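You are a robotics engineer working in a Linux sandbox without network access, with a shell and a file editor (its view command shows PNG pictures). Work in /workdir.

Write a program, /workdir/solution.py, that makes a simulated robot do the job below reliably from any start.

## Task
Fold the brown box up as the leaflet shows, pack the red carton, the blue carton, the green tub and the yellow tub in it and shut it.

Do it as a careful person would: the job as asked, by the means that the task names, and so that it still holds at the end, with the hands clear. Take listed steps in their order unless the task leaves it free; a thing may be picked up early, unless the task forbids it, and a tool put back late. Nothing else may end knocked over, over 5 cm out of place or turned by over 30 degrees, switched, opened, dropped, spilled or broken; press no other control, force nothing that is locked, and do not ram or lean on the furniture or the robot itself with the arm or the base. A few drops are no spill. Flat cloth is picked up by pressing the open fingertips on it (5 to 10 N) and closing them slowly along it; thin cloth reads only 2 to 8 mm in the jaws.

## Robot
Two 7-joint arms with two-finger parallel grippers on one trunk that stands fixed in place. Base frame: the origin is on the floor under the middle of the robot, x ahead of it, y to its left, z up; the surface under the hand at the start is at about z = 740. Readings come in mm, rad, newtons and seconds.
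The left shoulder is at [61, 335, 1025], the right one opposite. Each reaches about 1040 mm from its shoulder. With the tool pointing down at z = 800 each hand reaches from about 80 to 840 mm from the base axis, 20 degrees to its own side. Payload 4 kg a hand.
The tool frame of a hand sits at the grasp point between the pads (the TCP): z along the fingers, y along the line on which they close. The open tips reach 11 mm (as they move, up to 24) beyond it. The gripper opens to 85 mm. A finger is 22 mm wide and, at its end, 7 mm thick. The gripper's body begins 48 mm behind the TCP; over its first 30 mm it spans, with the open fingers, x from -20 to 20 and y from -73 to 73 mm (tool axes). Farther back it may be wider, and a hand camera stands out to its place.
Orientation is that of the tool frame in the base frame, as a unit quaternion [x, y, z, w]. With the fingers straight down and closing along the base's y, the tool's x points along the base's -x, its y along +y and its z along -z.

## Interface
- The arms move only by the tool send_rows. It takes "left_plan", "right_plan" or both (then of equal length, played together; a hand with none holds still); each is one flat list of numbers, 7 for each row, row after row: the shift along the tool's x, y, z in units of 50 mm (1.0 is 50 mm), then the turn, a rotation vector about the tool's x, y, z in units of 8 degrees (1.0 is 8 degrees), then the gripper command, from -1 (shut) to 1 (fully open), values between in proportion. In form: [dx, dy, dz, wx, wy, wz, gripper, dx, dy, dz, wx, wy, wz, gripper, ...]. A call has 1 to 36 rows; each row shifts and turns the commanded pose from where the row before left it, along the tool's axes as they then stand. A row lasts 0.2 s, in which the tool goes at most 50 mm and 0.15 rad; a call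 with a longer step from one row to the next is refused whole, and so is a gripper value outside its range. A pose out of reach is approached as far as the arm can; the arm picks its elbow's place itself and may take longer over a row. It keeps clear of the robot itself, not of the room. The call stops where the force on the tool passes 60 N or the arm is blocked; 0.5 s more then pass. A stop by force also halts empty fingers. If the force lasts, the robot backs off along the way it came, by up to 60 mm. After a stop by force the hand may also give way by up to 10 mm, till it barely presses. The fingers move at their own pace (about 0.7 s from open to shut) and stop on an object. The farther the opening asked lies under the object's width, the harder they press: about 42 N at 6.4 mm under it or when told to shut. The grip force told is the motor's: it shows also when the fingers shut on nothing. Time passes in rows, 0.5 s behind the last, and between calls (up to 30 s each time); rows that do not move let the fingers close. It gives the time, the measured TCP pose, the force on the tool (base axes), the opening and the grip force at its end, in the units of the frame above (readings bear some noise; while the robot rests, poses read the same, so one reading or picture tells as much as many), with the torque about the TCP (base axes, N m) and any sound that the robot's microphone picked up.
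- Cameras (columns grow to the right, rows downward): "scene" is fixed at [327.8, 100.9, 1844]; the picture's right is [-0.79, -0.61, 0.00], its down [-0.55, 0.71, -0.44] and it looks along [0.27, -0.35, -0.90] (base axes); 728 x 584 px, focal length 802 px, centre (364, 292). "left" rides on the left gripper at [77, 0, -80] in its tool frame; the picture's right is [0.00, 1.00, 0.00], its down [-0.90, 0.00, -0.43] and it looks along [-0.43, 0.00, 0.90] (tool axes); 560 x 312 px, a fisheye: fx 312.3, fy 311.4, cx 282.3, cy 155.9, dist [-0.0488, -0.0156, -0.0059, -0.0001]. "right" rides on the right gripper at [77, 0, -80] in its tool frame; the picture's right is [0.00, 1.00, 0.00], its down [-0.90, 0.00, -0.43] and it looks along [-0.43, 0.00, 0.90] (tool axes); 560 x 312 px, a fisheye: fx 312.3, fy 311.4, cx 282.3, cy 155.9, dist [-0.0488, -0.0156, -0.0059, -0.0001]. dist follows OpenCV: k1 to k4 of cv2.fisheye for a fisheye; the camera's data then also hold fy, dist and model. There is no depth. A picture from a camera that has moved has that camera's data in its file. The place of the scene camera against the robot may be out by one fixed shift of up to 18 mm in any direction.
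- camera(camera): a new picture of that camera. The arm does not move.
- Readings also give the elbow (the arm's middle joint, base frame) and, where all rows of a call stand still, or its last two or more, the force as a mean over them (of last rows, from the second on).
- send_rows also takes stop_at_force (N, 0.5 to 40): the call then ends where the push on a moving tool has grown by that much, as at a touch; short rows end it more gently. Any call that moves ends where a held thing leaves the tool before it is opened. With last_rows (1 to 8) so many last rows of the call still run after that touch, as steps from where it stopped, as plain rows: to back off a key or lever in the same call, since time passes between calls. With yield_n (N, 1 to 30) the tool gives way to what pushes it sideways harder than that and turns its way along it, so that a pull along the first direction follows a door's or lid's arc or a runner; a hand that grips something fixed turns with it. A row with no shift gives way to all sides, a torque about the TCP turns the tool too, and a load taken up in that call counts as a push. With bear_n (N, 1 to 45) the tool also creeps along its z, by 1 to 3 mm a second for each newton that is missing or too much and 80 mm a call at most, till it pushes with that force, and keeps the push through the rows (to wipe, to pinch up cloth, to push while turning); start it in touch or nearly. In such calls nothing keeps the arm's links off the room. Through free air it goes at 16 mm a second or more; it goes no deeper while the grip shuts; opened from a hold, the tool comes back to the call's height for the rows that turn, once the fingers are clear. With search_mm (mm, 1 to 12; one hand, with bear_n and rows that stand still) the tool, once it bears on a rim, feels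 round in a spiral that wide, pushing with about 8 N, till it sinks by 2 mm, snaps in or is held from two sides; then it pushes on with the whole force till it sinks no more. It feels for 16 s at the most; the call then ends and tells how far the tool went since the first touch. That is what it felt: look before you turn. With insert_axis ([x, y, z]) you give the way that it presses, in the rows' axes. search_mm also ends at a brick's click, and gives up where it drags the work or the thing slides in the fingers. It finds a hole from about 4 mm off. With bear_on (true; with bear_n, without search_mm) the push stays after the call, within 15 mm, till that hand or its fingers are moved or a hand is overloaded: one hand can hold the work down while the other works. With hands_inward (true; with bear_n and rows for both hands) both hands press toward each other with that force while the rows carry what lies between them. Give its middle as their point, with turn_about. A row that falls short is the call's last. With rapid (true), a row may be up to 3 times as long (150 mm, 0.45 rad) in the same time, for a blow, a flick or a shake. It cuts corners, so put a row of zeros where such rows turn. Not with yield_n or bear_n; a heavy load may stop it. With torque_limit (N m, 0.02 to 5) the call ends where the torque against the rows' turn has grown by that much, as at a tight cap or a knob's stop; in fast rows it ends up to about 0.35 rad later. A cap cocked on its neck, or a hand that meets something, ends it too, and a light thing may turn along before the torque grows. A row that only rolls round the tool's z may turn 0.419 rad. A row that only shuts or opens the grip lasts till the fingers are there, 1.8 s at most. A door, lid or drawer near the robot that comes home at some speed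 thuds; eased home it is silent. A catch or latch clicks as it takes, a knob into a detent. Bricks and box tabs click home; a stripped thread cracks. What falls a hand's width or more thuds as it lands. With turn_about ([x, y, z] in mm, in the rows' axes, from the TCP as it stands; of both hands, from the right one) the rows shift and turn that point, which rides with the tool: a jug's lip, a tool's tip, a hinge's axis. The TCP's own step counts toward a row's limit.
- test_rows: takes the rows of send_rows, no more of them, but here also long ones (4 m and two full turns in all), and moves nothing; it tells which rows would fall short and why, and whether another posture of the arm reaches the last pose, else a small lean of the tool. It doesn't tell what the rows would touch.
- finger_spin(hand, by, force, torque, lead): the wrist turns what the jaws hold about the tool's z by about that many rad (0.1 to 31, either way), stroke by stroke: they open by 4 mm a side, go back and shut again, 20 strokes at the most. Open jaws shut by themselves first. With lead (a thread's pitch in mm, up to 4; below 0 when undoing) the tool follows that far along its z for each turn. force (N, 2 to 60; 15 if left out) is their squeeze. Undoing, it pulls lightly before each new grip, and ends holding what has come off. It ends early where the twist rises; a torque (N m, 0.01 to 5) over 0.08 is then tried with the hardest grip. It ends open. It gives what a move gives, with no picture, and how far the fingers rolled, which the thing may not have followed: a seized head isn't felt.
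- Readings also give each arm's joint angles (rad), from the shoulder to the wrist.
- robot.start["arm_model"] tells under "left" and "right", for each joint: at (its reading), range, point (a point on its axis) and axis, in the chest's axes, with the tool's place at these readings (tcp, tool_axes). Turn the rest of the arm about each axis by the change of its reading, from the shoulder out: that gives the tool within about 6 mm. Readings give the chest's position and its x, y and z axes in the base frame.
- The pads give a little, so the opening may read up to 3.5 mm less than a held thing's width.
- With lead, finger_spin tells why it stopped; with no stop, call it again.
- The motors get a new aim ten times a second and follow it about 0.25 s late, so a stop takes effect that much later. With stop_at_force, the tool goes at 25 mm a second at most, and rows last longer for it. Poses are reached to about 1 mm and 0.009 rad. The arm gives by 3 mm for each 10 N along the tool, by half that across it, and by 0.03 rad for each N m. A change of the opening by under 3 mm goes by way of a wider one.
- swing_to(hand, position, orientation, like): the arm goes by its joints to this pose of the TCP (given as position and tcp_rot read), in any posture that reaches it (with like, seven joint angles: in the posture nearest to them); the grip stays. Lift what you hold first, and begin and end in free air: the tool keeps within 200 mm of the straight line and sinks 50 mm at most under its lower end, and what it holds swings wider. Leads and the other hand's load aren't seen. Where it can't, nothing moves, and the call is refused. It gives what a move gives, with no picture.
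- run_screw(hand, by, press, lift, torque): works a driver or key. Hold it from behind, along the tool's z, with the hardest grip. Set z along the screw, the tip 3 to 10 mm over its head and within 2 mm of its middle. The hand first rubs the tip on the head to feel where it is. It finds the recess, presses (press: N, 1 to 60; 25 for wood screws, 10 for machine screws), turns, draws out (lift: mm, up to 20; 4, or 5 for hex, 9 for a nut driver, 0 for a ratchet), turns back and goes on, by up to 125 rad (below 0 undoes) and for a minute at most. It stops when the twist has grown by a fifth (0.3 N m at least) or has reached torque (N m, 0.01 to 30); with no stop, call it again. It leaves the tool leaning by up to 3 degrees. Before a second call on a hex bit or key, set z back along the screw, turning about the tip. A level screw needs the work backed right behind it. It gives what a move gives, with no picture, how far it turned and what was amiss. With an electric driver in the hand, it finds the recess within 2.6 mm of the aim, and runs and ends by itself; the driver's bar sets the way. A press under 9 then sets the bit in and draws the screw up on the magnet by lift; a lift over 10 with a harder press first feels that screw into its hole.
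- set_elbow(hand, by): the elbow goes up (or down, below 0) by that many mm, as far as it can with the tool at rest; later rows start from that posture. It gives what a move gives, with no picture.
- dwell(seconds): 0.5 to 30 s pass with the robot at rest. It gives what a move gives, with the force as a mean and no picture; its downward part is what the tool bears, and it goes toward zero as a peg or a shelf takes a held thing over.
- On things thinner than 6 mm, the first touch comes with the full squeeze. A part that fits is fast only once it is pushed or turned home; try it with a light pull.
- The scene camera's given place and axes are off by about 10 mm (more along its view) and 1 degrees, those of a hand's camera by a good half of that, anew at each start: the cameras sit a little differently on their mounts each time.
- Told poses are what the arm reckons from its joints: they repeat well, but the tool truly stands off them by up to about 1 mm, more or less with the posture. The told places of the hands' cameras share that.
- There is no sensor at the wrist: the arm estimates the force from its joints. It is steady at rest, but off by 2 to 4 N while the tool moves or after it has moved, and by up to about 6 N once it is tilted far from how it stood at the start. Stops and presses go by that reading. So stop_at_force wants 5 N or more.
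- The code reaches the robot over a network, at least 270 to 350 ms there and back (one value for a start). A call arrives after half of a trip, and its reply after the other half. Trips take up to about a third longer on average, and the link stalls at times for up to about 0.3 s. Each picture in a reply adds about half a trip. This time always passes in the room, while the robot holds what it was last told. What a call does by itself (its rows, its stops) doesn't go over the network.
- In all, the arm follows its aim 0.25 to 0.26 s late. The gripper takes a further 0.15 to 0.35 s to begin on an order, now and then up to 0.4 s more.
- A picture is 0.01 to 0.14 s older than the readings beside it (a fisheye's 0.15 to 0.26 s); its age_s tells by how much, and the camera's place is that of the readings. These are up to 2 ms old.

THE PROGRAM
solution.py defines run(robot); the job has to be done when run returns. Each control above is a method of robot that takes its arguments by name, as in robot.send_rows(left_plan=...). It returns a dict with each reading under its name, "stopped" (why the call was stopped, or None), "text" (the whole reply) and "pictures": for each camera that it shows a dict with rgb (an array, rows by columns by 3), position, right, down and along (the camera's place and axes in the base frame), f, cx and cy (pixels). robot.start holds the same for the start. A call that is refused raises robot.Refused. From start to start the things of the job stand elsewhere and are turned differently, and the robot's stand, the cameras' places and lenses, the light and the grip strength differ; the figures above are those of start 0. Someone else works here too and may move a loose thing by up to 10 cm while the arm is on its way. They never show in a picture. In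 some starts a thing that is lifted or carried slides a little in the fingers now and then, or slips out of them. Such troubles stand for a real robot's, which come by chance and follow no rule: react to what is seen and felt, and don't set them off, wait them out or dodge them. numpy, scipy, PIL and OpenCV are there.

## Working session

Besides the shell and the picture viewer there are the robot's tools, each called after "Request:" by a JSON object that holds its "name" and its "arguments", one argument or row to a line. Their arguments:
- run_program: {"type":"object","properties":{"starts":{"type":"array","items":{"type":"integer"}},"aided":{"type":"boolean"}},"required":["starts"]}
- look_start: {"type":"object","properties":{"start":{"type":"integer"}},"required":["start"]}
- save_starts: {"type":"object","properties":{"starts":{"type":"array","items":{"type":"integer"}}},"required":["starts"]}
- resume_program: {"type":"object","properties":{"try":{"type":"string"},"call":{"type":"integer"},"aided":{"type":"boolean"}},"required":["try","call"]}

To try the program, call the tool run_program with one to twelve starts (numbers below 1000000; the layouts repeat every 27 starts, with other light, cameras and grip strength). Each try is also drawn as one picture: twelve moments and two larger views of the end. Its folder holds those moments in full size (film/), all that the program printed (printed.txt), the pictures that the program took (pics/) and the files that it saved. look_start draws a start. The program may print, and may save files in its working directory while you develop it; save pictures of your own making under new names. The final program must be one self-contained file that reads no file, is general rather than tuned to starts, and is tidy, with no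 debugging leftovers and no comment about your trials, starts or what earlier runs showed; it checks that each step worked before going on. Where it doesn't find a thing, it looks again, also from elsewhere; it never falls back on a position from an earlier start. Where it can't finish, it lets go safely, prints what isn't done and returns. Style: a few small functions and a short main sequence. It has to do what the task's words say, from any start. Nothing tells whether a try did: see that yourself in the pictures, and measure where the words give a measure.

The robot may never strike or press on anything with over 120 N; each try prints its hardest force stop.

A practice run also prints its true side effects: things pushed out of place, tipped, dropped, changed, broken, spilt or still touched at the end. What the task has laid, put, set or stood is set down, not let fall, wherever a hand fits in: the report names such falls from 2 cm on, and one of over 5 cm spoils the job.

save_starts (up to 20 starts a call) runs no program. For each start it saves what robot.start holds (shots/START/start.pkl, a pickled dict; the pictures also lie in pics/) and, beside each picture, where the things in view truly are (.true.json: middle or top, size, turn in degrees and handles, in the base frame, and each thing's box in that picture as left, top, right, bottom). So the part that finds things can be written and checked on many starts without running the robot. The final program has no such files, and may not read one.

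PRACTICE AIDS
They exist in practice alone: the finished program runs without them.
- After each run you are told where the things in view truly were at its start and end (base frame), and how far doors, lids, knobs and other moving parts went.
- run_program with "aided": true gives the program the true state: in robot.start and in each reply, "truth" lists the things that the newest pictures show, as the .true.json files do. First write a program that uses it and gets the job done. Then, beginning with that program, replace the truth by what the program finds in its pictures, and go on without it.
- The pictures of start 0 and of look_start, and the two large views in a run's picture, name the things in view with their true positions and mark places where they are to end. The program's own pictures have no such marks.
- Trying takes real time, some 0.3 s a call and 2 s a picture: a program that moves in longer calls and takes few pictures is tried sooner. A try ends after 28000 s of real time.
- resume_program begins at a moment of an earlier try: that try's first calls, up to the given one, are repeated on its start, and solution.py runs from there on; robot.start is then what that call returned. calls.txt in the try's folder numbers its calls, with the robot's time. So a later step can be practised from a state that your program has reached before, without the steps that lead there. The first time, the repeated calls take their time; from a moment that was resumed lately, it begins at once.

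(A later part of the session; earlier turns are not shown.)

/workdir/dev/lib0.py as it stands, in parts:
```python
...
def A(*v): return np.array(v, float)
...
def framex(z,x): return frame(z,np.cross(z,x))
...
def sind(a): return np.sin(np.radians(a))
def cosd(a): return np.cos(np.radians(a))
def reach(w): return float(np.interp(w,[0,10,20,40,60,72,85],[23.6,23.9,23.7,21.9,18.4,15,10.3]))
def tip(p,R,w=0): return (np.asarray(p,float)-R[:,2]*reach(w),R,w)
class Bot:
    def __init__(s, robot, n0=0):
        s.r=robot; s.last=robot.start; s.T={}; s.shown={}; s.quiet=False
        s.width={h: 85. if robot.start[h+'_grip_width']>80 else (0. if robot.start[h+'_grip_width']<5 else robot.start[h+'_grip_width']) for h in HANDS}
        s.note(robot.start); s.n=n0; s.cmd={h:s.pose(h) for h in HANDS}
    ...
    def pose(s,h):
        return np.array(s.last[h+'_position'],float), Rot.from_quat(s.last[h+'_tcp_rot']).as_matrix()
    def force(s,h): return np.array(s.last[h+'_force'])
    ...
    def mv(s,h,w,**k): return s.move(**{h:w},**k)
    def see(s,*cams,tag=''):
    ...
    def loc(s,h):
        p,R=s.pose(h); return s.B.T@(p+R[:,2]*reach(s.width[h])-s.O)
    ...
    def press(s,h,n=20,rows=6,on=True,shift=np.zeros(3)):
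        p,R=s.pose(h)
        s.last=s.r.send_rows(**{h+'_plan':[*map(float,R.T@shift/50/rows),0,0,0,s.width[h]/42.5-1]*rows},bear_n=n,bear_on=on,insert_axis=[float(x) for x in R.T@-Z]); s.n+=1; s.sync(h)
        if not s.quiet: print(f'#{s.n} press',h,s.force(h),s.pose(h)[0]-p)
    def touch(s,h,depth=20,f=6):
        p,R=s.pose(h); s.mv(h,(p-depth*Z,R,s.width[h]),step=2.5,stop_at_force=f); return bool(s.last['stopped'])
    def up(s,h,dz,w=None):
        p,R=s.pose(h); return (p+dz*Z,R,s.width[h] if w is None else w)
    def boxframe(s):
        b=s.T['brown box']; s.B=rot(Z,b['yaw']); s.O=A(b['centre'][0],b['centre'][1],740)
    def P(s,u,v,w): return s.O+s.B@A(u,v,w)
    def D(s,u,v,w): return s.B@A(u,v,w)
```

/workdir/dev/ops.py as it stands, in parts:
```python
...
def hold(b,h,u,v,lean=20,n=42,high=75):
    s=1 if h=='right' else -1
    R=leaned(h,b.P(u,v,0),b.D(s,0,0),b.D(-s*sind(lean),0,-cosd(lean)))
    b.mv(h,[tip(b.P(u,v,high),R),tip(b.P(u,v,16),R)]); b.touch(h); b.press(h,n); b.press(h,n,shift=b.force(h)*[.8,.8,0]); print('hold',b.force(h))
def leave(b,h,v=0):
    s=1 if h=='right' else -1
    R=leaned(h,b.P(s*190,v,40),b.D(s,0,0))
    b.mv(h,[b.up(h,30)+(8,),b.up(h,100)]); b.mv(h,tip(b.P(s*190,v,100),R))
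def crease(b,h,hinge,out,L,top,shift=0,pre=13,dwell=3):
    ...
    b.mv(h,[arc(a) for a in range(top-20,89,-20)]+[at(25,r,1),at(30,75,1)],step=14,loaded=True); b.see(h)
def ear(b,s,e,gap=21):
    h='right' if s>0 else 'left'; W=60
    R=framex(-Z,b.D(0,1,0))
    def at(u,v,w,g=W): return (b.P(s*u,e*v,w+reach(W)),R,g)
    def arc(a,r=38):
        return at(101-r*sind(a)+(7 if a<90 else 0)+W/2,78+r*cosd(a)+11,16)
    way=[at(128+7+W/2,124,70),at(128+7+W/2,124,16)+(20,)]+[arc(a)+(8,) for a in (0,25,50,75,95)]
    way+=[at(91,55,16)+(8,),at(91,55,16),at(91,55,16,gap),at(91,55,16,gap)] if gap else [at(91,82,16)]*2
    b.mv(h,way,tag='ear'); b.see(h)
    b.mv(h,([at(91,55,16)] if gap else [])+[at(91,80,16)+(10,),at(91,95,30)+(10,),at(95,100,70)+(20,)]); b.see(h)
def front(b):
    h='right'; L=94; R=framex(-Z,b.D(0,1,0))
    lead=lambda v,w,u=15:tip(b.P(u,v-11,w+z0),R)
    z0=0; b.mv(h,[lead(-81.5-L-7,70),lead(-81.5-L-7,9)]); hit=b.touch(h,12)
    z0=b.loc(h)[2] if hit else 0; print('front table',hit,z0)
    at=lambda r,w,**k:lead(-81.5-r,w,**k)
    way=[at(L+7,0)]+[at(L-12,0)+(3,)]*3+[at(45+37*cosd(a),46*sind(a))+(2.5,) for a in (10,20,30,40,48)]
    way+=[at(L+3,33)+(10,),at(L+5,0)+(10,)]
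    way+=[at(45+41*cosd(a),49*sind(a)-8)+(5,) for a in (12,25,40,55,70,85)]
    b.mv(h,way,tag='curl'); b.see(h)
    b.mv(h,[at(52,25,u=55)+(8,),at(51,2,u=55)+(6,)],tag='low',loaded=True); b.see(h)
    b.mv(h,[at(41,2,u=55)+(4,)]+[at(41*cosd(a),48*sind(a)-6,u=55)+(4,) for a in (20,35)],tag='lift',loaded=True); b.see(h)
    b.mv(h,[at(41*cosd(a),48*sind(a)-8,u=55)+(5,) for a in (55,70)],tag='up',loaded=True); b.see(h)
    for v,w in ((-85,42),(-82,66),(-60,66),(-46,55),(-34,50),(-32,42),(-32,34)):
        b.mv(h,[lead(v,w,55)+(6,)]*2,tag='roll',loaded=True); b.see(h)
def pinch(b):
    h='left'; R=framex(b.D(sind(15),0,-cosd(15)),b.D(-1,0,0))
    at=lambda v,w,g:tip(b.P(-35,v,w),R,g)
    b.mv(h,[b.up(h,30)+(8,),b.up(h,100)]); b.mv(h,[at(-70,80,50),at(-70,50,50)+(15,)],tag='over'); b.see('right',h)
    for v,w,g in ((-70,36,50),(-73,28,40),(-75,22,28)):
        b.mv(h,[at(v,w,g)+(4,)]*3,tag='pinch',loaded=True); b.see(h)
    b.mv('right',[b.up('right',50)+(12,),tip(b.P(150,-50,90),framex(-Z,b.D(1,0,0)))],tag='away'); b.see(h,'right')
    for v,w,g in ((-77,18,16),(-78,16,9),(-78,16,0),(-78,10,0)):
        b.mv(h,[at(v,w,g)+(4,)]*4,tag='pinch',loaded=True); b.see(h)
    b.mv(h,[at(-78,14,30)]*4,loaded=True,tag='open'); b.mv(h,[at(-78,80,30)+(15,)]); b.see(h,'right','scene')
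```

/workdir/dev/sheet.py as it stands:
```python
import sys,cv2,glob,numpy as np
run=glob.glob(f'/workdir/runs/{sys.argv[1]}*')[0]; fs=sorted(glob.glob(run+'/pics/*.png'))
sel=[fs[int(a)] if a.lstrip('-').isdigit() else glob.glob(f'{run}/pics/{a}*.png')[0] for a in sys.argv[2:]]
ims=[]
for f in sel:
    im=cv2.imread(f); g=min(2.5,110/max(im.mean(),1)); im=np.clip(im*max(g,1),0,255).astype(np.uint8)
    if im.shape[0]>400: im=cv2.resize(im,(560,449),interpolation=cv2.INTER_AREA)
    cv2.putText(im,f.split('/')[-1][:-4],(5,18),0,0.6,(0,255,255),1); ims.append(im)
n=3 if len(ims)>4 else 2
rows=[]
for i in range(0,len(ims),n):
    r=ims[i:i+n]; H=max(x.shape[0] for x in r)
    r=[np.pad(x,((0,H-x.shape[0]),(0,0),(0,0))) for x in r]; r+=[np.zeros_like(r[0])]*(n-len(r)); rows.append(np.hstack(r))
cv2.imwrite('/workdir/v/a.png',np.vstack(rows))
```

Request:
{"name": "resume_program", "arguments": {
  "try": "012_start0",
  "call": 23,
  "aided": true
}}

```text
start 0: the program ran to its end; ended at 235 s after 76 calls; force stops 0; side effects: ox box is still touched; ox box inner is still touched; picture: runs/021_start0/film.png
truly, at the start (base frame, mm): brown box middle [587.0, -235.0, 741.0], turned -82.0 degrees; red carton middle [726.0, 82.0, 756.0], turned -54.0 degrees; brown box inside top [589.0, -235.0, 743.0], turned -82.0 degrees; blue carton middle [640.0, -41.0, 756.0], turned 77.0 degrees; green tub middle [454.0, -489.0, 756.0], turned 27.0 degrees; yellow tub middle [631.0, -500.0, 756.0], turned 78.0 degrees; brown box right front ear middle [499.0, -368.0, 741.0], turned to -0.0 degrees (shut 90.0, open 0.0); brown box right side middle [605.0, -353.0, 741.0], turned to 0.0 degrees (shut 90.0, open 0.0); pivot pin middle [707.0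, 462.0, 749.0], turned -90.0 degrees; brown box front wall middle [484.0, -250.0, 741.0], turned to -0.0 degrees (shut 90.0, open 0.0); brown box wall top middle [458.0, -254.0, 741.0], turned to -0.0 degrees (shut 90.0, open 0.0); brown box inner wall middle [433.0, -258.0, 741.0], turned to 0.0 degrees (shut 90.0, open 0.0); ball knob middle [715.0, 392.0, 754.0], turned -90.0 degrees; brown box right back ear middle [707.0, -337.0, 741.0], turned to 0.0 degrees (shut 90.0, open 0.0); red lever middle [775.0, 517.0, 756.0], turned -93.0 degrees; brown box back wall middle [690.0, -220.0, 741.0], turned to -0.0 degrees (shut 90.0, open 0.0)
truly, at the end (base frame, mm): brown box middle [519.0, -186.0, 741.0], turned -83.0 degrees; red carton middle [660.0, -641.0, 756.0], turned -90.0 degrees; brown box inside top [520.0, -186.0, 743.0], turned -83.0 degrees; blue carton middle [532.0, -621.0, 756.0], turned 0.0 degrees; green tub middle [454.0, -489.0, 756.0], turned 27.0 degrees; yellow tub middle [631.0, -500.0, 756.0], turned 78.0 degrees; brown box left side middle [507.0, -91.0, 764.0], turned to 91.9 degrees (shut 90.0, open 0.0); brown box inner wall middle [462.0, -193.0, 784.0], turned to 10.2 degrees (shut 90.0, open 0.0); brown box left back ear middle [590.0, -107.0, 763.0], turned to 86.5 degrees (shut 90.0, open 0.0); brown box wall top middle [437.0, -196.0, 786.0], turned to 92.5 degrees (shut 90.0, open 0.0); brown box front wall middle [436.0, -196.0, 764.0], turned to 84.5 degrees (shut 90.0, open 0.0); brown box right side middle [530.0, -282.0, 764.0], turned to 89.4 degrees (shut 90.0, open 0.0); brown box left front ear middle [443.0, -126.0, 763.0], turned to 110.6 degrees (shut 90.0, open 0.0); brown box back wall middle [622.0, -174.0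, 741.0], turned to 0.3 degrees (shut 90.0, open 0.0); brown box right back ear middle [632.0, -281.0, 764.0], turned to -24.0 degrees (shut 90.0, open 0.0); brown box lid middle [721.0, -162.0, 742.0], turned to -0.3 degrees (shut 90.0, open 0.0)
truly, parts that move: brown box right front ear turns from 90 (shut) to 0 (open) degrees: -0 at the start, -68.4 to 103.8 on the way, 89.2 at the end; brown box right side turns from 90 (shut) to 0 (open) degrees: 0 at the start, 0 to 157.8 on the way, 89.4 at the end; brown box front wall turns from 90 (shut) to 0 (open) degrees: -0 at the start, -0.4 to 84.5 on the way, 84.5 at the end; brown box wall top turns from 90 (shut) to 0 (open) degrees: -0 at the start, -0 to 97.7 on the way, 92.5 at the end; brown box inner wall turns from 90 (shut) to 0 (open) degrees: 0 at the start, 0 to 14.4 on the way, 10.2 at the end; brown box right back ear turns from 90 (shut) to 0 (open) degrees: 0 at the start, -68.3 to 0.3 on the way, -24 at the end; brown box back wall turns from 90 (shut) to 0 (open) degrees: -0 at the start, -0 to 0.4 on the way, 0.3 at the end; brown box left side turns from 90 (shut) to 0 (open) degrees: -0.2 at the start, -0.2 to 139.5 on the way, 91.9 at the end
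2 l_side=84 ([517.0, -186.0, 741.0], -85.0, 0)
#54  seen: lf_ear=53 l_side=74 ([517.0, -186.0, 741.0], -85.0, 0)
#55 t=151.7 ear | l e[-0.8 -0.6  0.5] 0d w21 Fl[ 0 -1  2] Fr[ 1  0 41] 
#56  seen: lb_ear=159 l_side=83 ([517.0, -186.0, 741.0], -85.0, 0)
#58  seen: lb_ear=87 l_side=77 ([517.0, -186.0, 741.0], -85.0, 0)
hold [ 1.  -4.6 38. ]
#65  seen:  ([513.0, -188.0, 741.0], -86.0, 0)
#67 t=180.3 ear Fl[ 0 -3 42] | r e[-0.5  0.6 -0.1] 0d w21 Fr[0 2 0] 
#68  seen: rb_ear=-24 ([513.0, -187.0, 741.0], -86.0, 0)
#70  seen:  ([513.0, -187.0, 741.0], -86.0, 0)
#71 t=191.0 ear Fl[ 1 -3 41] | r e[ 0.1  1.1 -0.6] 0d w61 Fr[0 1 0] 
#72  seen: rf_ear=104 ([513.0, -187.0, 741.0], -86.0, 0)
#74  seen: rf_ear=54 r_side=80 ([513.0, -187.0, 741.0], -86.0, 0)
front table False 0
#78 t=211.2 curl Fl[ 4 -3 41] | r e[-2.   0.  -0.2] 0d w0 Fr[-5  0  2] 
#79  seen: f_wall=7 i_wall=14 w_top=63 ([516.0, -187.0, 741.0], -84.0, 0)
#80 t=214.5 low Fl[ 5 -4 40] | r e[ 0.2 -0.1 12.1] 1d w0 Fr[-8  0 32] 
#81  seen: f_wall=-0 w_top=68 ([516.0, -187.0, 741.0], -84.0, 0)
#82 t=217.8 lift Fl[ 5 -3 41] | r e[-8.2 -0.7 -1.8] 1d w0 Fr[-12   1   3] 
#83  seen: f_wall=5 i_wall=6 w_top=81 ([517.0, -187.0, 741.0], -84.0, 0)
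#84 t=220.3 up Fl[ 6 -2 40] | r e[-6.5 -1.4  0.2] 1d w0 Fr[-13  -2   6] 
#85  seen: f_wall=33 i_wall=8 lf_ear=76 rf_ear=73 w_top=98 ([519.0, -186.0, 741.0], -83.0, 0)
#86 t=222.1 roll Fl[ 6 -3 40] | r e[-3.1 -0.5  3.1] 0d w0 Fr[-9 -1 11] 
#87  seen: f_wall=53 i_wall=5 lf_ear=99 rf_ear=94 ([519.0, -186.0, 741.0], -83.0, 0)
#88 t=224.6 roll Fl[ 6 -2 40] | r e[ 0.2 -0.  -0.5] 0d w0 Fr[-3  0  0] 
#89  seen: f_wall=46 lf_ear=74 rf_ear=77 w_top=78 ([519.0, -186.0, 741.0], -83.0, 0)
#90 t=226.9 roll Fl[ 6 -2 40] | r e[-0.7  0.  -0.1] 0d w0 Fr[-3  1  1] 
#91  seen: f_wall=56 i_wall=8 lf_ear=84 l_side=75 rf_ear=81 r_side=78 w_top=84 ([519.0, -186.0, 741.0], -83.0, 0)
#92 t=228.9 roll Fl[ 6 -3 40] | r e[1.5 0.8 1.7] 0d w0 Fr[-2  2  5] 
#93  seen: f_wall=70 i_wall=10 lf_ear=101 l_side=82 rf_ear=94 r_side=84 w_top=87 ([519.0, -186.0, 741.0], -83.0, 0)
#94 t=231.1 roll Fl[ 6 -2 40] | r e[0.9 0.1 0.6] 0d w0 Fr[-1  2  4] 
#95  seen: f_wall=80 lf_ear=114 l_side=86 rf_ear=89 r_side=88 ([519.0, -186.0, 741.0], -83.0, 0)
#96 t=233.0 roll Fl[ 6 -2 40] | r e[2.3 0.5 3.7] 0d w0 Fr[1 2 9] 
#97  seen: f_wall=84 lf_ear=111 l_side=92 w_top=92 ([519.0, -186.0, 741.0], -83.0, 0)
#98 t=234.9 roll Fl[ 7 -3 40] | r e[ 2.4  0.5 11.2] 0d w0 Fr[-4  1 24] 
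#99  seen: r_side=89 ([519.0, -186.0, 741.0], -83.0, 0)
```

```bash
cd /workdir; cat $(ls -d runs/* | tail -1)/printed.txt | head -32; python dev/sheet.py 021 -12 -11 -10 -9 -8 -7 -6 -5 -4 -3 -2 -1
```

```text
#24  seen:  ([520.0, -190.0, 742.0], -85.0, 0)
hold [ 0.9 -2.2 38.7]
#29  seen:  ([521.0, -191.0, 741.0], -85.0, 0)
#33 t=92.7 crease Fl[ 1 -1 40] | r e[ 0.  -1.1  5.7] 0d w0 Fr[-1 -2 10] 
#34  seen: rb_ear=-68 rf_ear=-68 r_side=158 ([521.0, -190.0, 741.0], -85.0, 0)
#36  seen: rb_ear=-32 rf_ear=-32 r_side=87 ([521.0, -190.0, 741.0], -85.0, 0)
hold [ 0.7  3.2 39.6]
#43  seen:  ([516.0, -184.0, 741.0], -85.0, 0)
#47 t=129.1 crease | l e[0.5 2.7 3.7] 0d w0 Fl[-3  4  8] Fr[ 2  0 41] 
#48  seen: lb_ear=-10 lf_ear=-11 l_side=140 ([517.0, -186.0, 741.0], -85.0, 0)
#50  seen: lb_ear=-1 lf_ear=-1 l_side=79 ([517.0, -186.0, 741.0], -85.0, 0)
#51 t=140.1 ear | l e[ 0.1 -0.3 -0.8] 0d w61 Fl[-1 -1  2] Fr[ 1  0 41] 
#52  seen: lf_ear=102 l_side=84 ([517.0, -186.0, 741.0], -85.0, 0)
#54  seen: lf_ear=53 l_side=74 ([517.0, -186.0, 741.0], -85.0, 0)
#55 t=151.7 ear | l e[-0.8 -0.6  0.5] 0d w21 Fl[ 0 -1  2] Fr[ 1  0 41] 
#56  seen: lb_ear=159 l_side=83 ([517.0, -186.0, 741.0], -85.0, 0)
#58  seen: lb_ear=87 l_side=77 ([517.0, -186.0, 741.0], -85.0, 0)
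hold [ 1.  -4.6 38. ]
#65  seen:  ([513.0, -188.0, 741.0], -86.0, 0)
#67 t=180.3 ear Fl[ 0 -3 42] | r e[-0.5  0.6 -0.1] 0d w21 Fr[0 2 0] 
#68  seen: rb_ear=-24 ([513.0, -187.0, 741.0], -86.0, 0)
#70  seen:  ([513.0, -187.0, 741.0], -86.0, 0)
#71 t=191.0 ear Fl[ 1 -3 41] | r e[ 0.1  1.1 -0.6] 0d w61 Fr[0 1 0] 
#72  seen: rf_ear=104 ([513.0, -187.0, 741.0], -86.0, 0)
#74  seen: rf_ear=54 r_side=80 ([513.0, -187.0, 741.0], -86.0, 0)
front table False 0
#78 t=211.2 curl Fl[ 4 -3 41] | r e[-2.   0.  -0.2] 0d w0 Fr[-5  0  2] 
#79  seen: f_wall=7 i_wall=14 w_top=63 ([516.0, -187.0, 741.0], -84.0, 0)
#80 t=214.5 low Fl[ 5 -4 40] | r e[ 0.2 -0.1 12.1] 1d w0 Fr[-8  0 32] 
#81  seen: f_wall=-0 w_top=68 ([516.0, -187.0, 741.0], -84.0, 0)
#82 t=217.8 lift Fl[ 5 -3 41] | r e[-8.2 -0.7 -1.8] 1d w0 Fr[-12   1   3] 
#83  seen: f_wall=5 i_wall=6 w_top=81 ([517.0, -187.0, 741.0], -84.0, 0)
```

View /workdir/v/a.png

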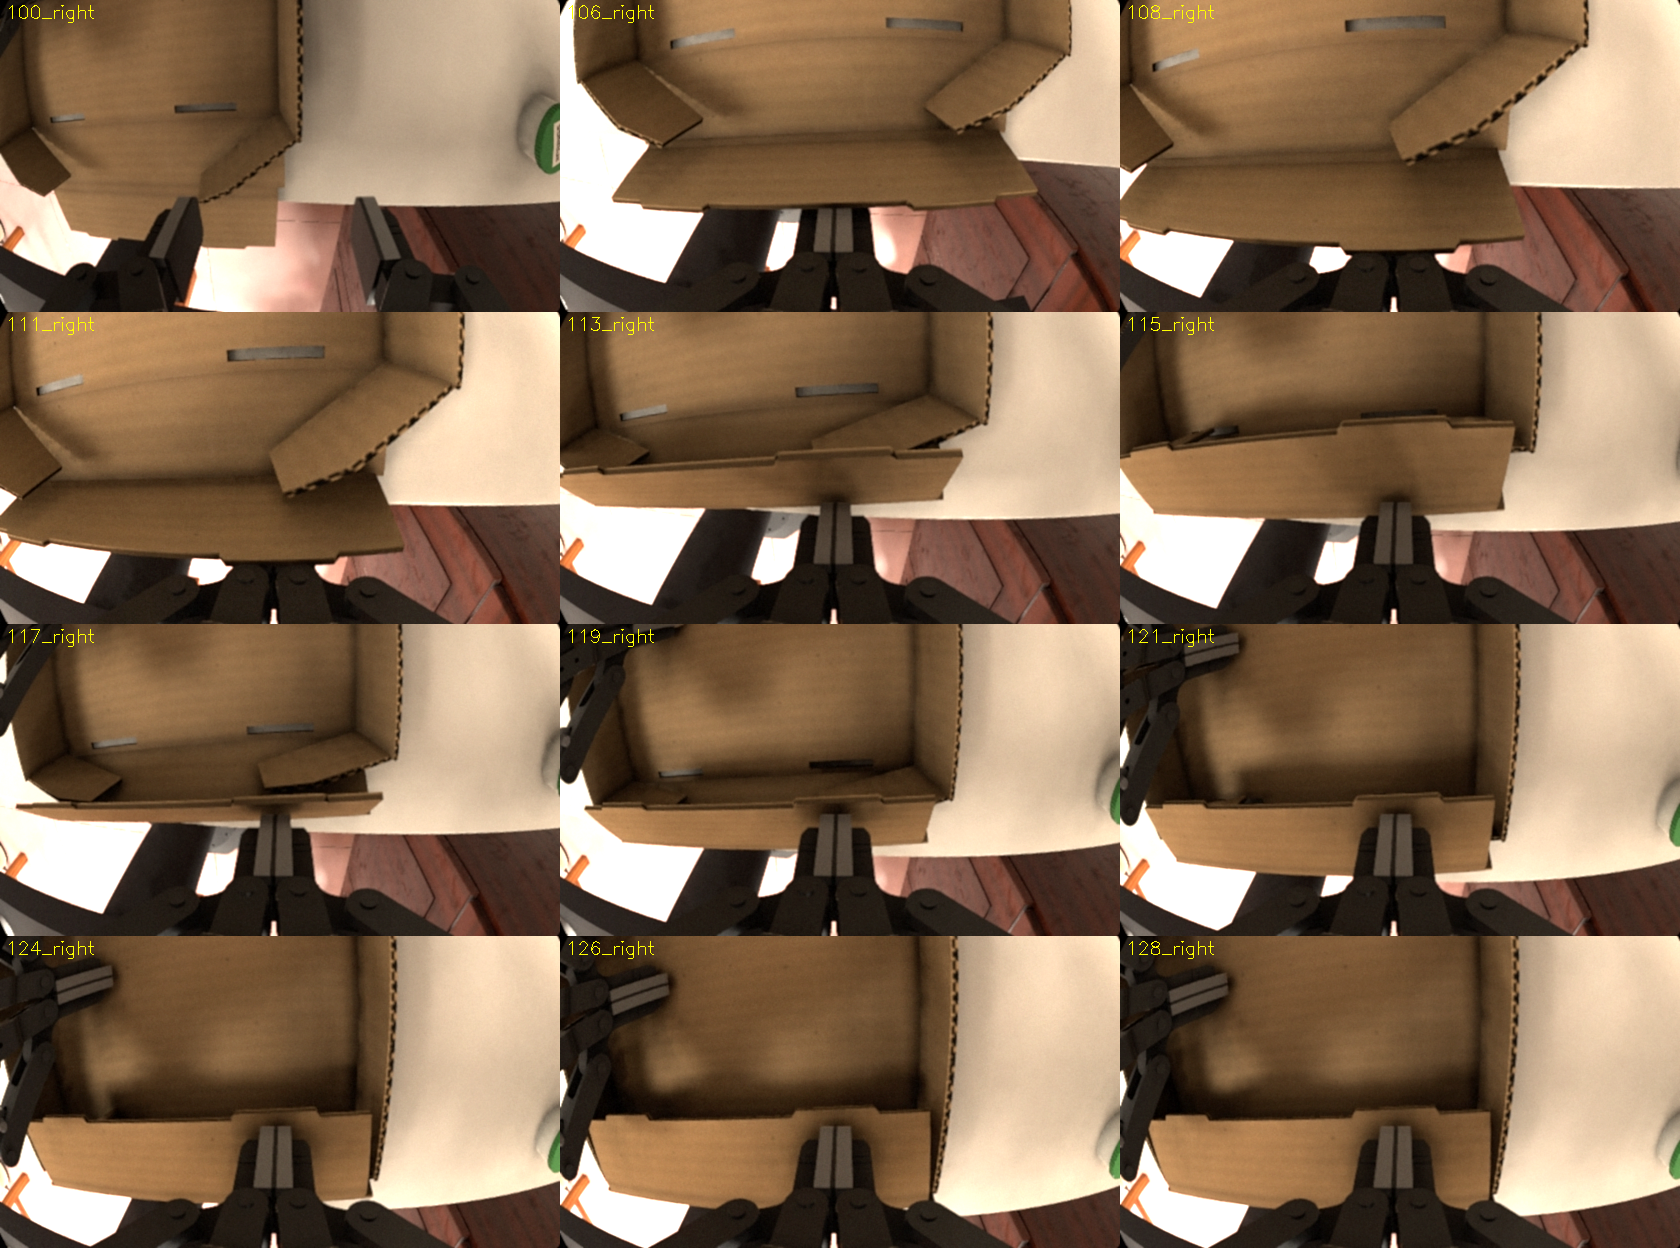

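```bash
cd /workdir/dev; python - <<'EOF'
s=open('ops.py').read()
i=s.index("def ear("); j=s.index("def pinch(")
s=s[:i]+'''def ear(b,s,e,gap=21):
    h='right' if s>0 else 'left'; W=60
    R=framex(-Z,b.D(0,1,0))
    def at(u,v,w,g=W): return (b.P(s*u,e*v,w+reach(W)),R,g)
    def arc(a,r=38):
        return at(99-r*sind(a)+(7 if a<90 else 0)+W/2,78+r*cosd(a)+11,16)
    way=[at(148+7+W/2,118,70),at(148+7+W/2,118,16)+(20,)]+[arc(a)+(10,) for a in (0,25,50,75,95)]
    way+=[at(89,55,16)+(8,),at(89,55,16),at(89,55,16,gap),at(89,55,16,gap)] if gap else [at(89,82,16)]*2
    b.mv(h,way,tag='ear'); b.see(h)
    b.mv(h,([at(89,55,16)]*2+[at(89,80,16)+(10,),at(89,102,16)+(12,),at(89,102,70)] if gap else [arc(a)+(14,) for a in (95,75,50,25)]+[at(135,127,70)])); b.see(h)
def front_up(b):
    h='right'; R=framex(-Z,b.D(1,0,0)); r=84
    at=lambda u,a,dw=0:tip(b.P(u+11,-81.5-r*cosd(a),z0+r*sind(a)+dw),R)
    z0=0; b.mv(h,[at(98,0,70),at(98,0,9)]); hit=b.touch(h,12)
    z0=b.loc(h)[2] if hit else -2; print('front table',hit,z0)
    b.mv(h,[at(98,0)]+[at(82,0)+(4,)]*3,tag='push')
    for aa in ((8,16,24),(35,45),(60,75,88)):
        b.mv(h,[at(82,a)+(6,) for a in aa],tag='up',loaded=True); b.see(h)
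    b.mv(h,[at(82,60)+(10,),at(105,60)+(10,)],loaded=True); b.see(h)
def roll(b):
    h='right'; R=framex(-Z,b.D(1,0,0))
    lead=lambda v,w,u=30,R=R:tip(b.P(u,v-7,w),R)
    R2=framex(b.D(-sind(10),0,-cosd(10)),b.D(1,0,0))
    b.mv(h,[lead(-160,100,110),lead(-160,100),lead(-160,60)])
    for v,w in ((-110,72),(-82,76),(-62,72),(-48,62),(-42,50),(-42,41),(-44,33)):
        b.mv(h,[lead(v,w,55,R2)+(7,)]*2,tag='roll',loaded=True); b.see(h)
def release(b,h,up=70):
    p,R=b.pose(h); d=-b.shift[h]+30*Z
    b.mv(h,[(p+d,R,0,7),(p+d+up*Z,R,0)])
'''+s[j:]
s=s.replace("b.press(h,n,shift=b.force(h)*[.8,.8,0]);","b.shift[h]=b.force(h)*[.8,.8,0]; b.press(h,n,shift=b.shift[h]);")
s=s.replace("b.mv(h,[b.up(h,30)+(8,),b.up(h,100)]);","release(b,h);")
s=s.replace("def ear(","def _unused():pass\ndef ear(",0)
open('ops.py','w').write(s)
s=open('lib0.py').read()
s=s.replace("s.T={}; s.shown={};","s.T={}; s.shown={}; s.shift={'left':A(-6.5,7,0),'right':A(-6,-2,0)};")
open('lib0.py','w').write(s)
EOF
cat > e8.py <<'EOF'
def run(robot):
    b=Bot(robot,23); b.quiet=True
    b.see('scene'); b.boxframe()
    hold(b,'left',-45,0); b.see('right'); b.boxframe(); crease(b,'right',(96.5,0),(1,0),45,170,dwell=8)
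    leave(b,'left'); hold(b,'right',45,0); b.see('left'); b.boxframe(); crease(b,'left',(-96.5,0),(-1,0),45,170,dwell=8)
    ear(b,-1,-1,0); ear(b,-1,1)
    leave(b,'right'); hold(b,'left',-35,-35); b.see('right'); b.boxframe()
    ear(b,1,1); ear(b,1,-1,0); b.boxframe()
    front_up(b); release(b,'left'); hold(b,'left',-35,25); b.see('right'); b.boxframe(); roll(b)
EOF
cat lib0.py ops.py e8.py > ../solution.py
```

```text
(no output)
```

Request:
{"name": "resume_program", "arguments": {
  "try": "012_start0",
  "call": 23,
  "aided": true
}}

```text
start 0: the program ran to its end; ended at 239 s after 82 calls; force stops 0; side effects: ox box is still touched; picture: runs/022_start0/film.png
truly, at the start (base frame, mm): brown box middle [587.0, -235.0, 741.0], turned -82.0 degrees; red carton middle [726.0, 82.0, 756.0], turned -54.0 degrees; brown box inside top [589.0, -235.0, 743.0], turned -82.0 degrees; blue carton middle [640.0, -41.0, 756.0], turned 77.0 degrees; green tub middle [454.0, -489.0, 756.0], turned 27.0 degrees; yellow tub middle [631.0, -500.0, 756.0], turned 78.0 degrees; brown box right front ear middle [499.0, -368.0, 741.0], turned to -0.0 degrees (shut 90.0, open 0.0); brown box right side middle [605.0, -353.0, 741.0], turned to 0.0 degrees (shut 90.0, open 0.0); pivot pin middle [707.0, 462.0, 749.0], turned -90.0 degrees; brown box front wall middle [484.0, -250.0, 741.0], turned to -0.0 degrees (shut 90.0, open 0.0); brown box wall top middle [458.0, -254.0, 741.0], turned to -0.0 degrees (shut 90.0, open 0.0); brown box inner wall middle [433.0, -258.0, 741.0], turned to 0.0 degrees (shut 90.0, open 0.0); ball knob middle [715.0, 392.0, 754.0], turned -90.0 degrees; brown box right back ear middle [707.0, -337.0, 741.0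], turned to 0.0 degrees (shut 90.0, open 0.0); red lever middle [775.0, 517.0, 756.0], turned -93.0 degrees; brown box back wall middle [690.0, -220.0, 741.0], turned to -0.0 degrees (shut 90.0, open 0.0)
truly, at the end (base frame, mm): brown box middle [523.0, -193.0, 741.0], turned -87.0 degrees; red carton middle [660.0, -641.0, 756.0], turned -90.0 degrees; brown box inside top [525.0, -192.0, 743.0], turned -87.0 degrees; blue carton middle [532.0, -621.0, 756.0], turned 0.0 degrees; green tub middle [454.0, -489.0, 756.0], turned 27.0 degrees; yellow tub middle [631.0, -500.0, 756.0], turned 78.0 degrees; brown box right front ear middle [434.0, -283.0, 772.0], turned to 53.7 degrees (shut 90.0, open 0.0); brown box left side middle [517.0, -87.0, 762.0], turned to 65.0 degrees (shut 90.0, open 0.0); brown box left back ear middle [599.0, -105.0, 772.0], turned to 84.7 degrees (shut 90.0, open 0.0); brown box right side middle [530.0, -298.0, 762.0], turned to 65.2 degrees (shut 90.0, open 0.0); brown box front wall middle [423.0, -199.0, 754.0], turned to 32.7 degrees (shut 90.0, open 0.0); brown box back wall middle [627.0, -186.0, 741.0], turned to 0.2 degrees (shut 90.0, open 0.0); brown box wall top middle [401.0, -200.0, 768.0], turned to 0.7 degrees (shut 90.0, open 0.0); brown box inner wall middle [380.0, -201.0, 782.0], turned to 1.0 degrees (shut 90.0, open 0.0); brown box left front ear middle [423.0, -113.0, 772.0], turned to 53.5 degrees (shut 90.0, open 0.0); brown box right back ear middle [609.0, -270.0, 772.0], turned to 84.0 degrees (shut 90.0, open 0.0)
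truly, parts that move: brown box right front ear turns from 90 (shut) to 0 (open) degrees: -0 at the start, -51 to 103.1 on the way, 53.7 at the end; brown box right side turns from 90 (shut) to 0 (open) degrees: 0 at the start, 0 to 153.1 on the way, 65.2 at the end; brown box front wall turns from 90 (shut) to 0 (open) degrees: -0 at the start, -0 to 41.9 on the way, 32.7 at the end; brown box wall top turns from 90 (shut) to 0 (open) degrees: -0 at the start, -0.1 to 5.5 on the way, 0.7 at the end; brown box inner wall turns from 90 (shut) to 0 (open) degrees: 0 at the start, 0 to 3.8 on the way, 1 at the end; brown box right back ear turns from 90 (shut) to 0 (open) degrees: 0 at the start, -50.9 to 154.1 on the way, 84 at the end; brown box back wall turns from 90 (shut) to 0 (open) degrees: -0 at the start, -0 to 0.2 on the way, 0.2 at the end; brown box left side turns from 90 (shut) to 0 (open) degrees: -0.2 at the start, -0.2 to 153.8 on the way, 65 at the end
 -85.0, 0)
#50  seen: lb_ear=-29 lf_ear=-29 l_side=83 ([521.0, -191.0, 741.0], -85.0, 0)
#51 t=137.9 ear | l e[-0.5 -0.4 -1.1] 0d w61 Fl[-1  0  2] Fr[ 0  0 42] 
#52  seen: lf_ear=101 l_side=87 ([521.0, -191.0, 741.0], -85.0, 0)
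#54  seen: lf_ear=52 l_side=80 ([521.0, -191.0, 741.0], -85.0, 0)
#55 t=149.4 ear | l e[-0.7 -0.5 -0.9] 0d w21 Fl[0 0 2] Fr[ 0  0 42] 
#56  seen: lb_ear=156 l_side=86 ([521.0, -191.0, 741.0], -85.0, 0)
#58  seen: lb_ear=85 l_side=81 ([521.0, -191.0, 741.0], -85.0, 0)
hold [ 1.3 -2.  38.4]
#65  seen:  ([522.0, -192.0, 741.0], -85.0, 0)
#66 t=177.5 ear Fl[ 0 -1 42] | r e[-0.8 -0.4  1. ] 0d w21 Fr[0 0 0] 
#67  seen: rb_ear=154 r_side=87 ([522.0, -192.0, 741.0], -85.0, 0)
#69  seen: rb_ear=84 r_side=82 ([522.0, -192.0, 741.0], -85.0, 0)
#70 t=187.6 ear Fl[ 0 -1 41] | r e[-0.4 -0.1  0.9] 0d w60 Fr[-2  1  1] 
#71  seen: rf_ear=103 r_side=86 ([522.0, -192.0, 741.0], -85.0, 0)
#73  seen: rf_ear=54 r_side=81 ([522.0, -192.0, 741.0], -85.0, 0)
front table False -2
#76 t=199.1 push Fl[ 1  1 44] | r e[-1.4 -5.4  0.1] 1d w0 Fr[ -2 -12  -1] 
#77 t=201.1 up Fl[ 1  2 44] | r e[-2.4 -4.6 -1.6] 1d w0 Fr[ -3 -10  -2] 
#78  seen: f_wall=20 i_wall=3 l_side=77 r_side=78 w_top=5 ([521.0, -191.0, 741.0], -86.0, 0)
#79 t=203.6 up Fl[ 1  2 44] | r e[-2.4 -4.3 -1.5] 1d w0 Fr[ -2 -11  -1] 
#80  seen: f_wall=42 lf_ear=62 l_side=66 rf_ear=63 r_side=66 ([521.0, -191.0, 741.0], -86.0, 0)
#81 t=207.4 up Fl[ 0  2 44] | r e[-0.8  0.1 -0.3] 0d w0 Fr[-1  0  0] 
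#82  seen: f_wall=33 i_wall=1 lf_ear=54 rf_ear=54 w_top=1 ([521.0, -190.0, 741.0], -87.0, 0)
#84  seen:  ([521.0, -190.0, 741.0], -87.0, 0)
hold [ 1.8 -3.5 38.1]
#90  seen:  ([523.0, -193.0, 741.0], -87.0, 0)
#92 t=226.1 roll Fl[ 1 -3 41] | r e[ 0.7 -0.5  0.2] 0d w0 Fr[0 0 0] 
#93  seen:  ([523.0, -193.0, 741.0], -87.0, 0)
#94 t=228.6 roll Fl[ 0 -3 41] | r e[ 0.9 -0.9 -0.1] 0d w0 Fr[1 1 1] 
#95  seen:  ([523.0, -193.0, 741.0], -87.0, 0)
#96 t=230.7 roll Fl[ 1 -3 41] | r e[ 0.1 -0.3 -0.4] 0d w0 Fr[0 0 1] 
#97  seen:  ([523.0, -193.0, 741.0], -87.0, 0)
#98 t=232.8 roll Fl[ 1 -2 41] | r e[ 0.6 -0.5  0.2] 0d w0 Fr[0 2 0] 
#99  seen:  ([523.0, -193.0, 741.0], -87.0, 0)
#100 t=234.7 roll Fl[ 0 -2 41] | r e[ 0.3 -0.7 -0.5] 0d w0 Fr[0 1 0] 
#101  seen:  ([523.0, -193.0, 741.0], -87.0, 0)
#102 t=236.6 roll Fl[ 0 -3 41] | r e[ 0.5 -0.5  0.2] 0d w0 Fr[0 1 0] 
#103  seen:  ([523.0, -193.0, 741.0], -87.0, 0)
#104 t=238.5 roll Fl[ 0 -3 41] | r e[ 0.8 -0.4  0.3] 0d w0 Fr[0 1 0] 
#105  seen:  ([523.0, -193.0, 741.0], -87.0, 0)
```

```bash
cd /workdir; cat $(ls -d runs/* | tail -1)/printed.txt | head -32; python dev/sheet.py 022 -13 -12 -10 -9 -8 -7 -6 -5 -4 -3 -2 -1
```

```text
#24  seen:  ([520.0, -190.0, 742.0], -85.0, 0)
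hold [ 0.9 -2.2 38.7]
#29  seen:  ([521.0, -191.0, 741.0], -85.0, 0)
#33 t=91.3 crease Fl[ 0 -1 40] | r e[ 0.2 -2.6  9.2] 0d w0 Fr[-3 -4 16] 
#34  seen: rb_ear=-51 rf_ear=-51 r_side=153 ([521.0, -190.0, 741.0], -85.0, 0)
#36  seen: rb_ear=-28 rf_ear=-28 r_side=82 ([521.0, -190.0, 741.0], -85.0, 0)
hold [ 0.   2.9 40.7]
#43  seen:  ([521.0, -190.0, 741.0], -85.0, 0)
#47 t=127.1 crease | l e[-0.6  3.6  8.3] 0d w0 Fl[-6  8 16] Fr[ 1  0 42] 
#48  seen: lb_ear=-54 lf_ear=-54 l_side=154 ([521.0, -191.0, 741.0], -85.0, 0)
#50  seen: lb_ear=-29 lf_ear=-29 l_side=83 ([521.0, -191.0, 741.0], -85.0, 0)
#51 t=137.9 ear | l e[-0.5 -0.4 -1.1] 0d w61 Fl[-1  0  2] Fr[ 0  0 42] 
#52  seen: lf_ear=101 l_side=87 ([521.0, -191.0, 741.0], -85.0, 0)
#54  seen: lf_ear=52 l_side=80 ([521.0, -191.0, 741.0], -85.0, 0)
#55 t=149.4 ear | l e[-0.7 -0.5 -0.9] 0d w21 Fl[0 0 2] Fr[ 0  0 42] 
#56  seen: lb_ear=156 l_side=86 ([521.0, -191.0, 741.0], -85.0, 0)
#58  seen: lb_ear=85 l_side=81 ([521.0, -191.0, 741.0], -85.0, 0)
hold [ 1.3 -2.  38.4]
#65  seen:  ([522.0, -192.0, 741.0], -85.0, 0)
#66 t=177.5 ear Fl[ 0 -1 42] | r e[-0.8 -0.4  1. ] 0d w21 Fr[0 0 0] 
#67  seen: rb_ear=154 r_side=87 ([522.0, -192.0, 741.0], -85.0, 0)
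#69  seen: rb_ear=84 r_side=82 ([522.0, -192.0, 741.0], -85.0, 0)
#70 t=187.6 ear Fl[ 0 -1 41] | r e[-0.4 -0.1  0.9] 0d w60 Fr[-2  1  1] 
#71  seen: rf_ear=103 r_side=86 ([522.0, -192.0, 741.0], -85.0, 0)
#73  seen: rf_ear=54 r_side=81 ([522.0, -192.0, 741.0], -85.0, 0)
front table False -2
#76 t=199.1 push Fl[ 1  1 44] | r e[-1.4 -5.4  0.1] 1d w0 Fr[ -2 -12  -1] 
#77 t=201.1 up Fl[ 1  2 44] | r e[-2.4 -4.6 -1.6] 1d w0 Fr[ -3 -10  -2] 
#78  seen: f_wall=20 i_wall=3 l_side=77 r_side=78 w_top=5 ([521.0, -191.0, 741.0], -86.0, 0)
#79 t=203.6 up Fl[ 1  2 44] | r e[-2.4 -4.3 -1.5] 1d w0 Fr[ -2 -11  -1] 
#80  seen: f_wall=42 lf_ear=62 l_side=66 rf_ear=63 r_side=66 ([521.0, -191.0, 741.0], -86.0, 0)
#81 t=207.4 up Fl[ 0  2 44] | r e[-0.8  0.1 -0.3] 0d w0 Fr[-1  0  0] 
```

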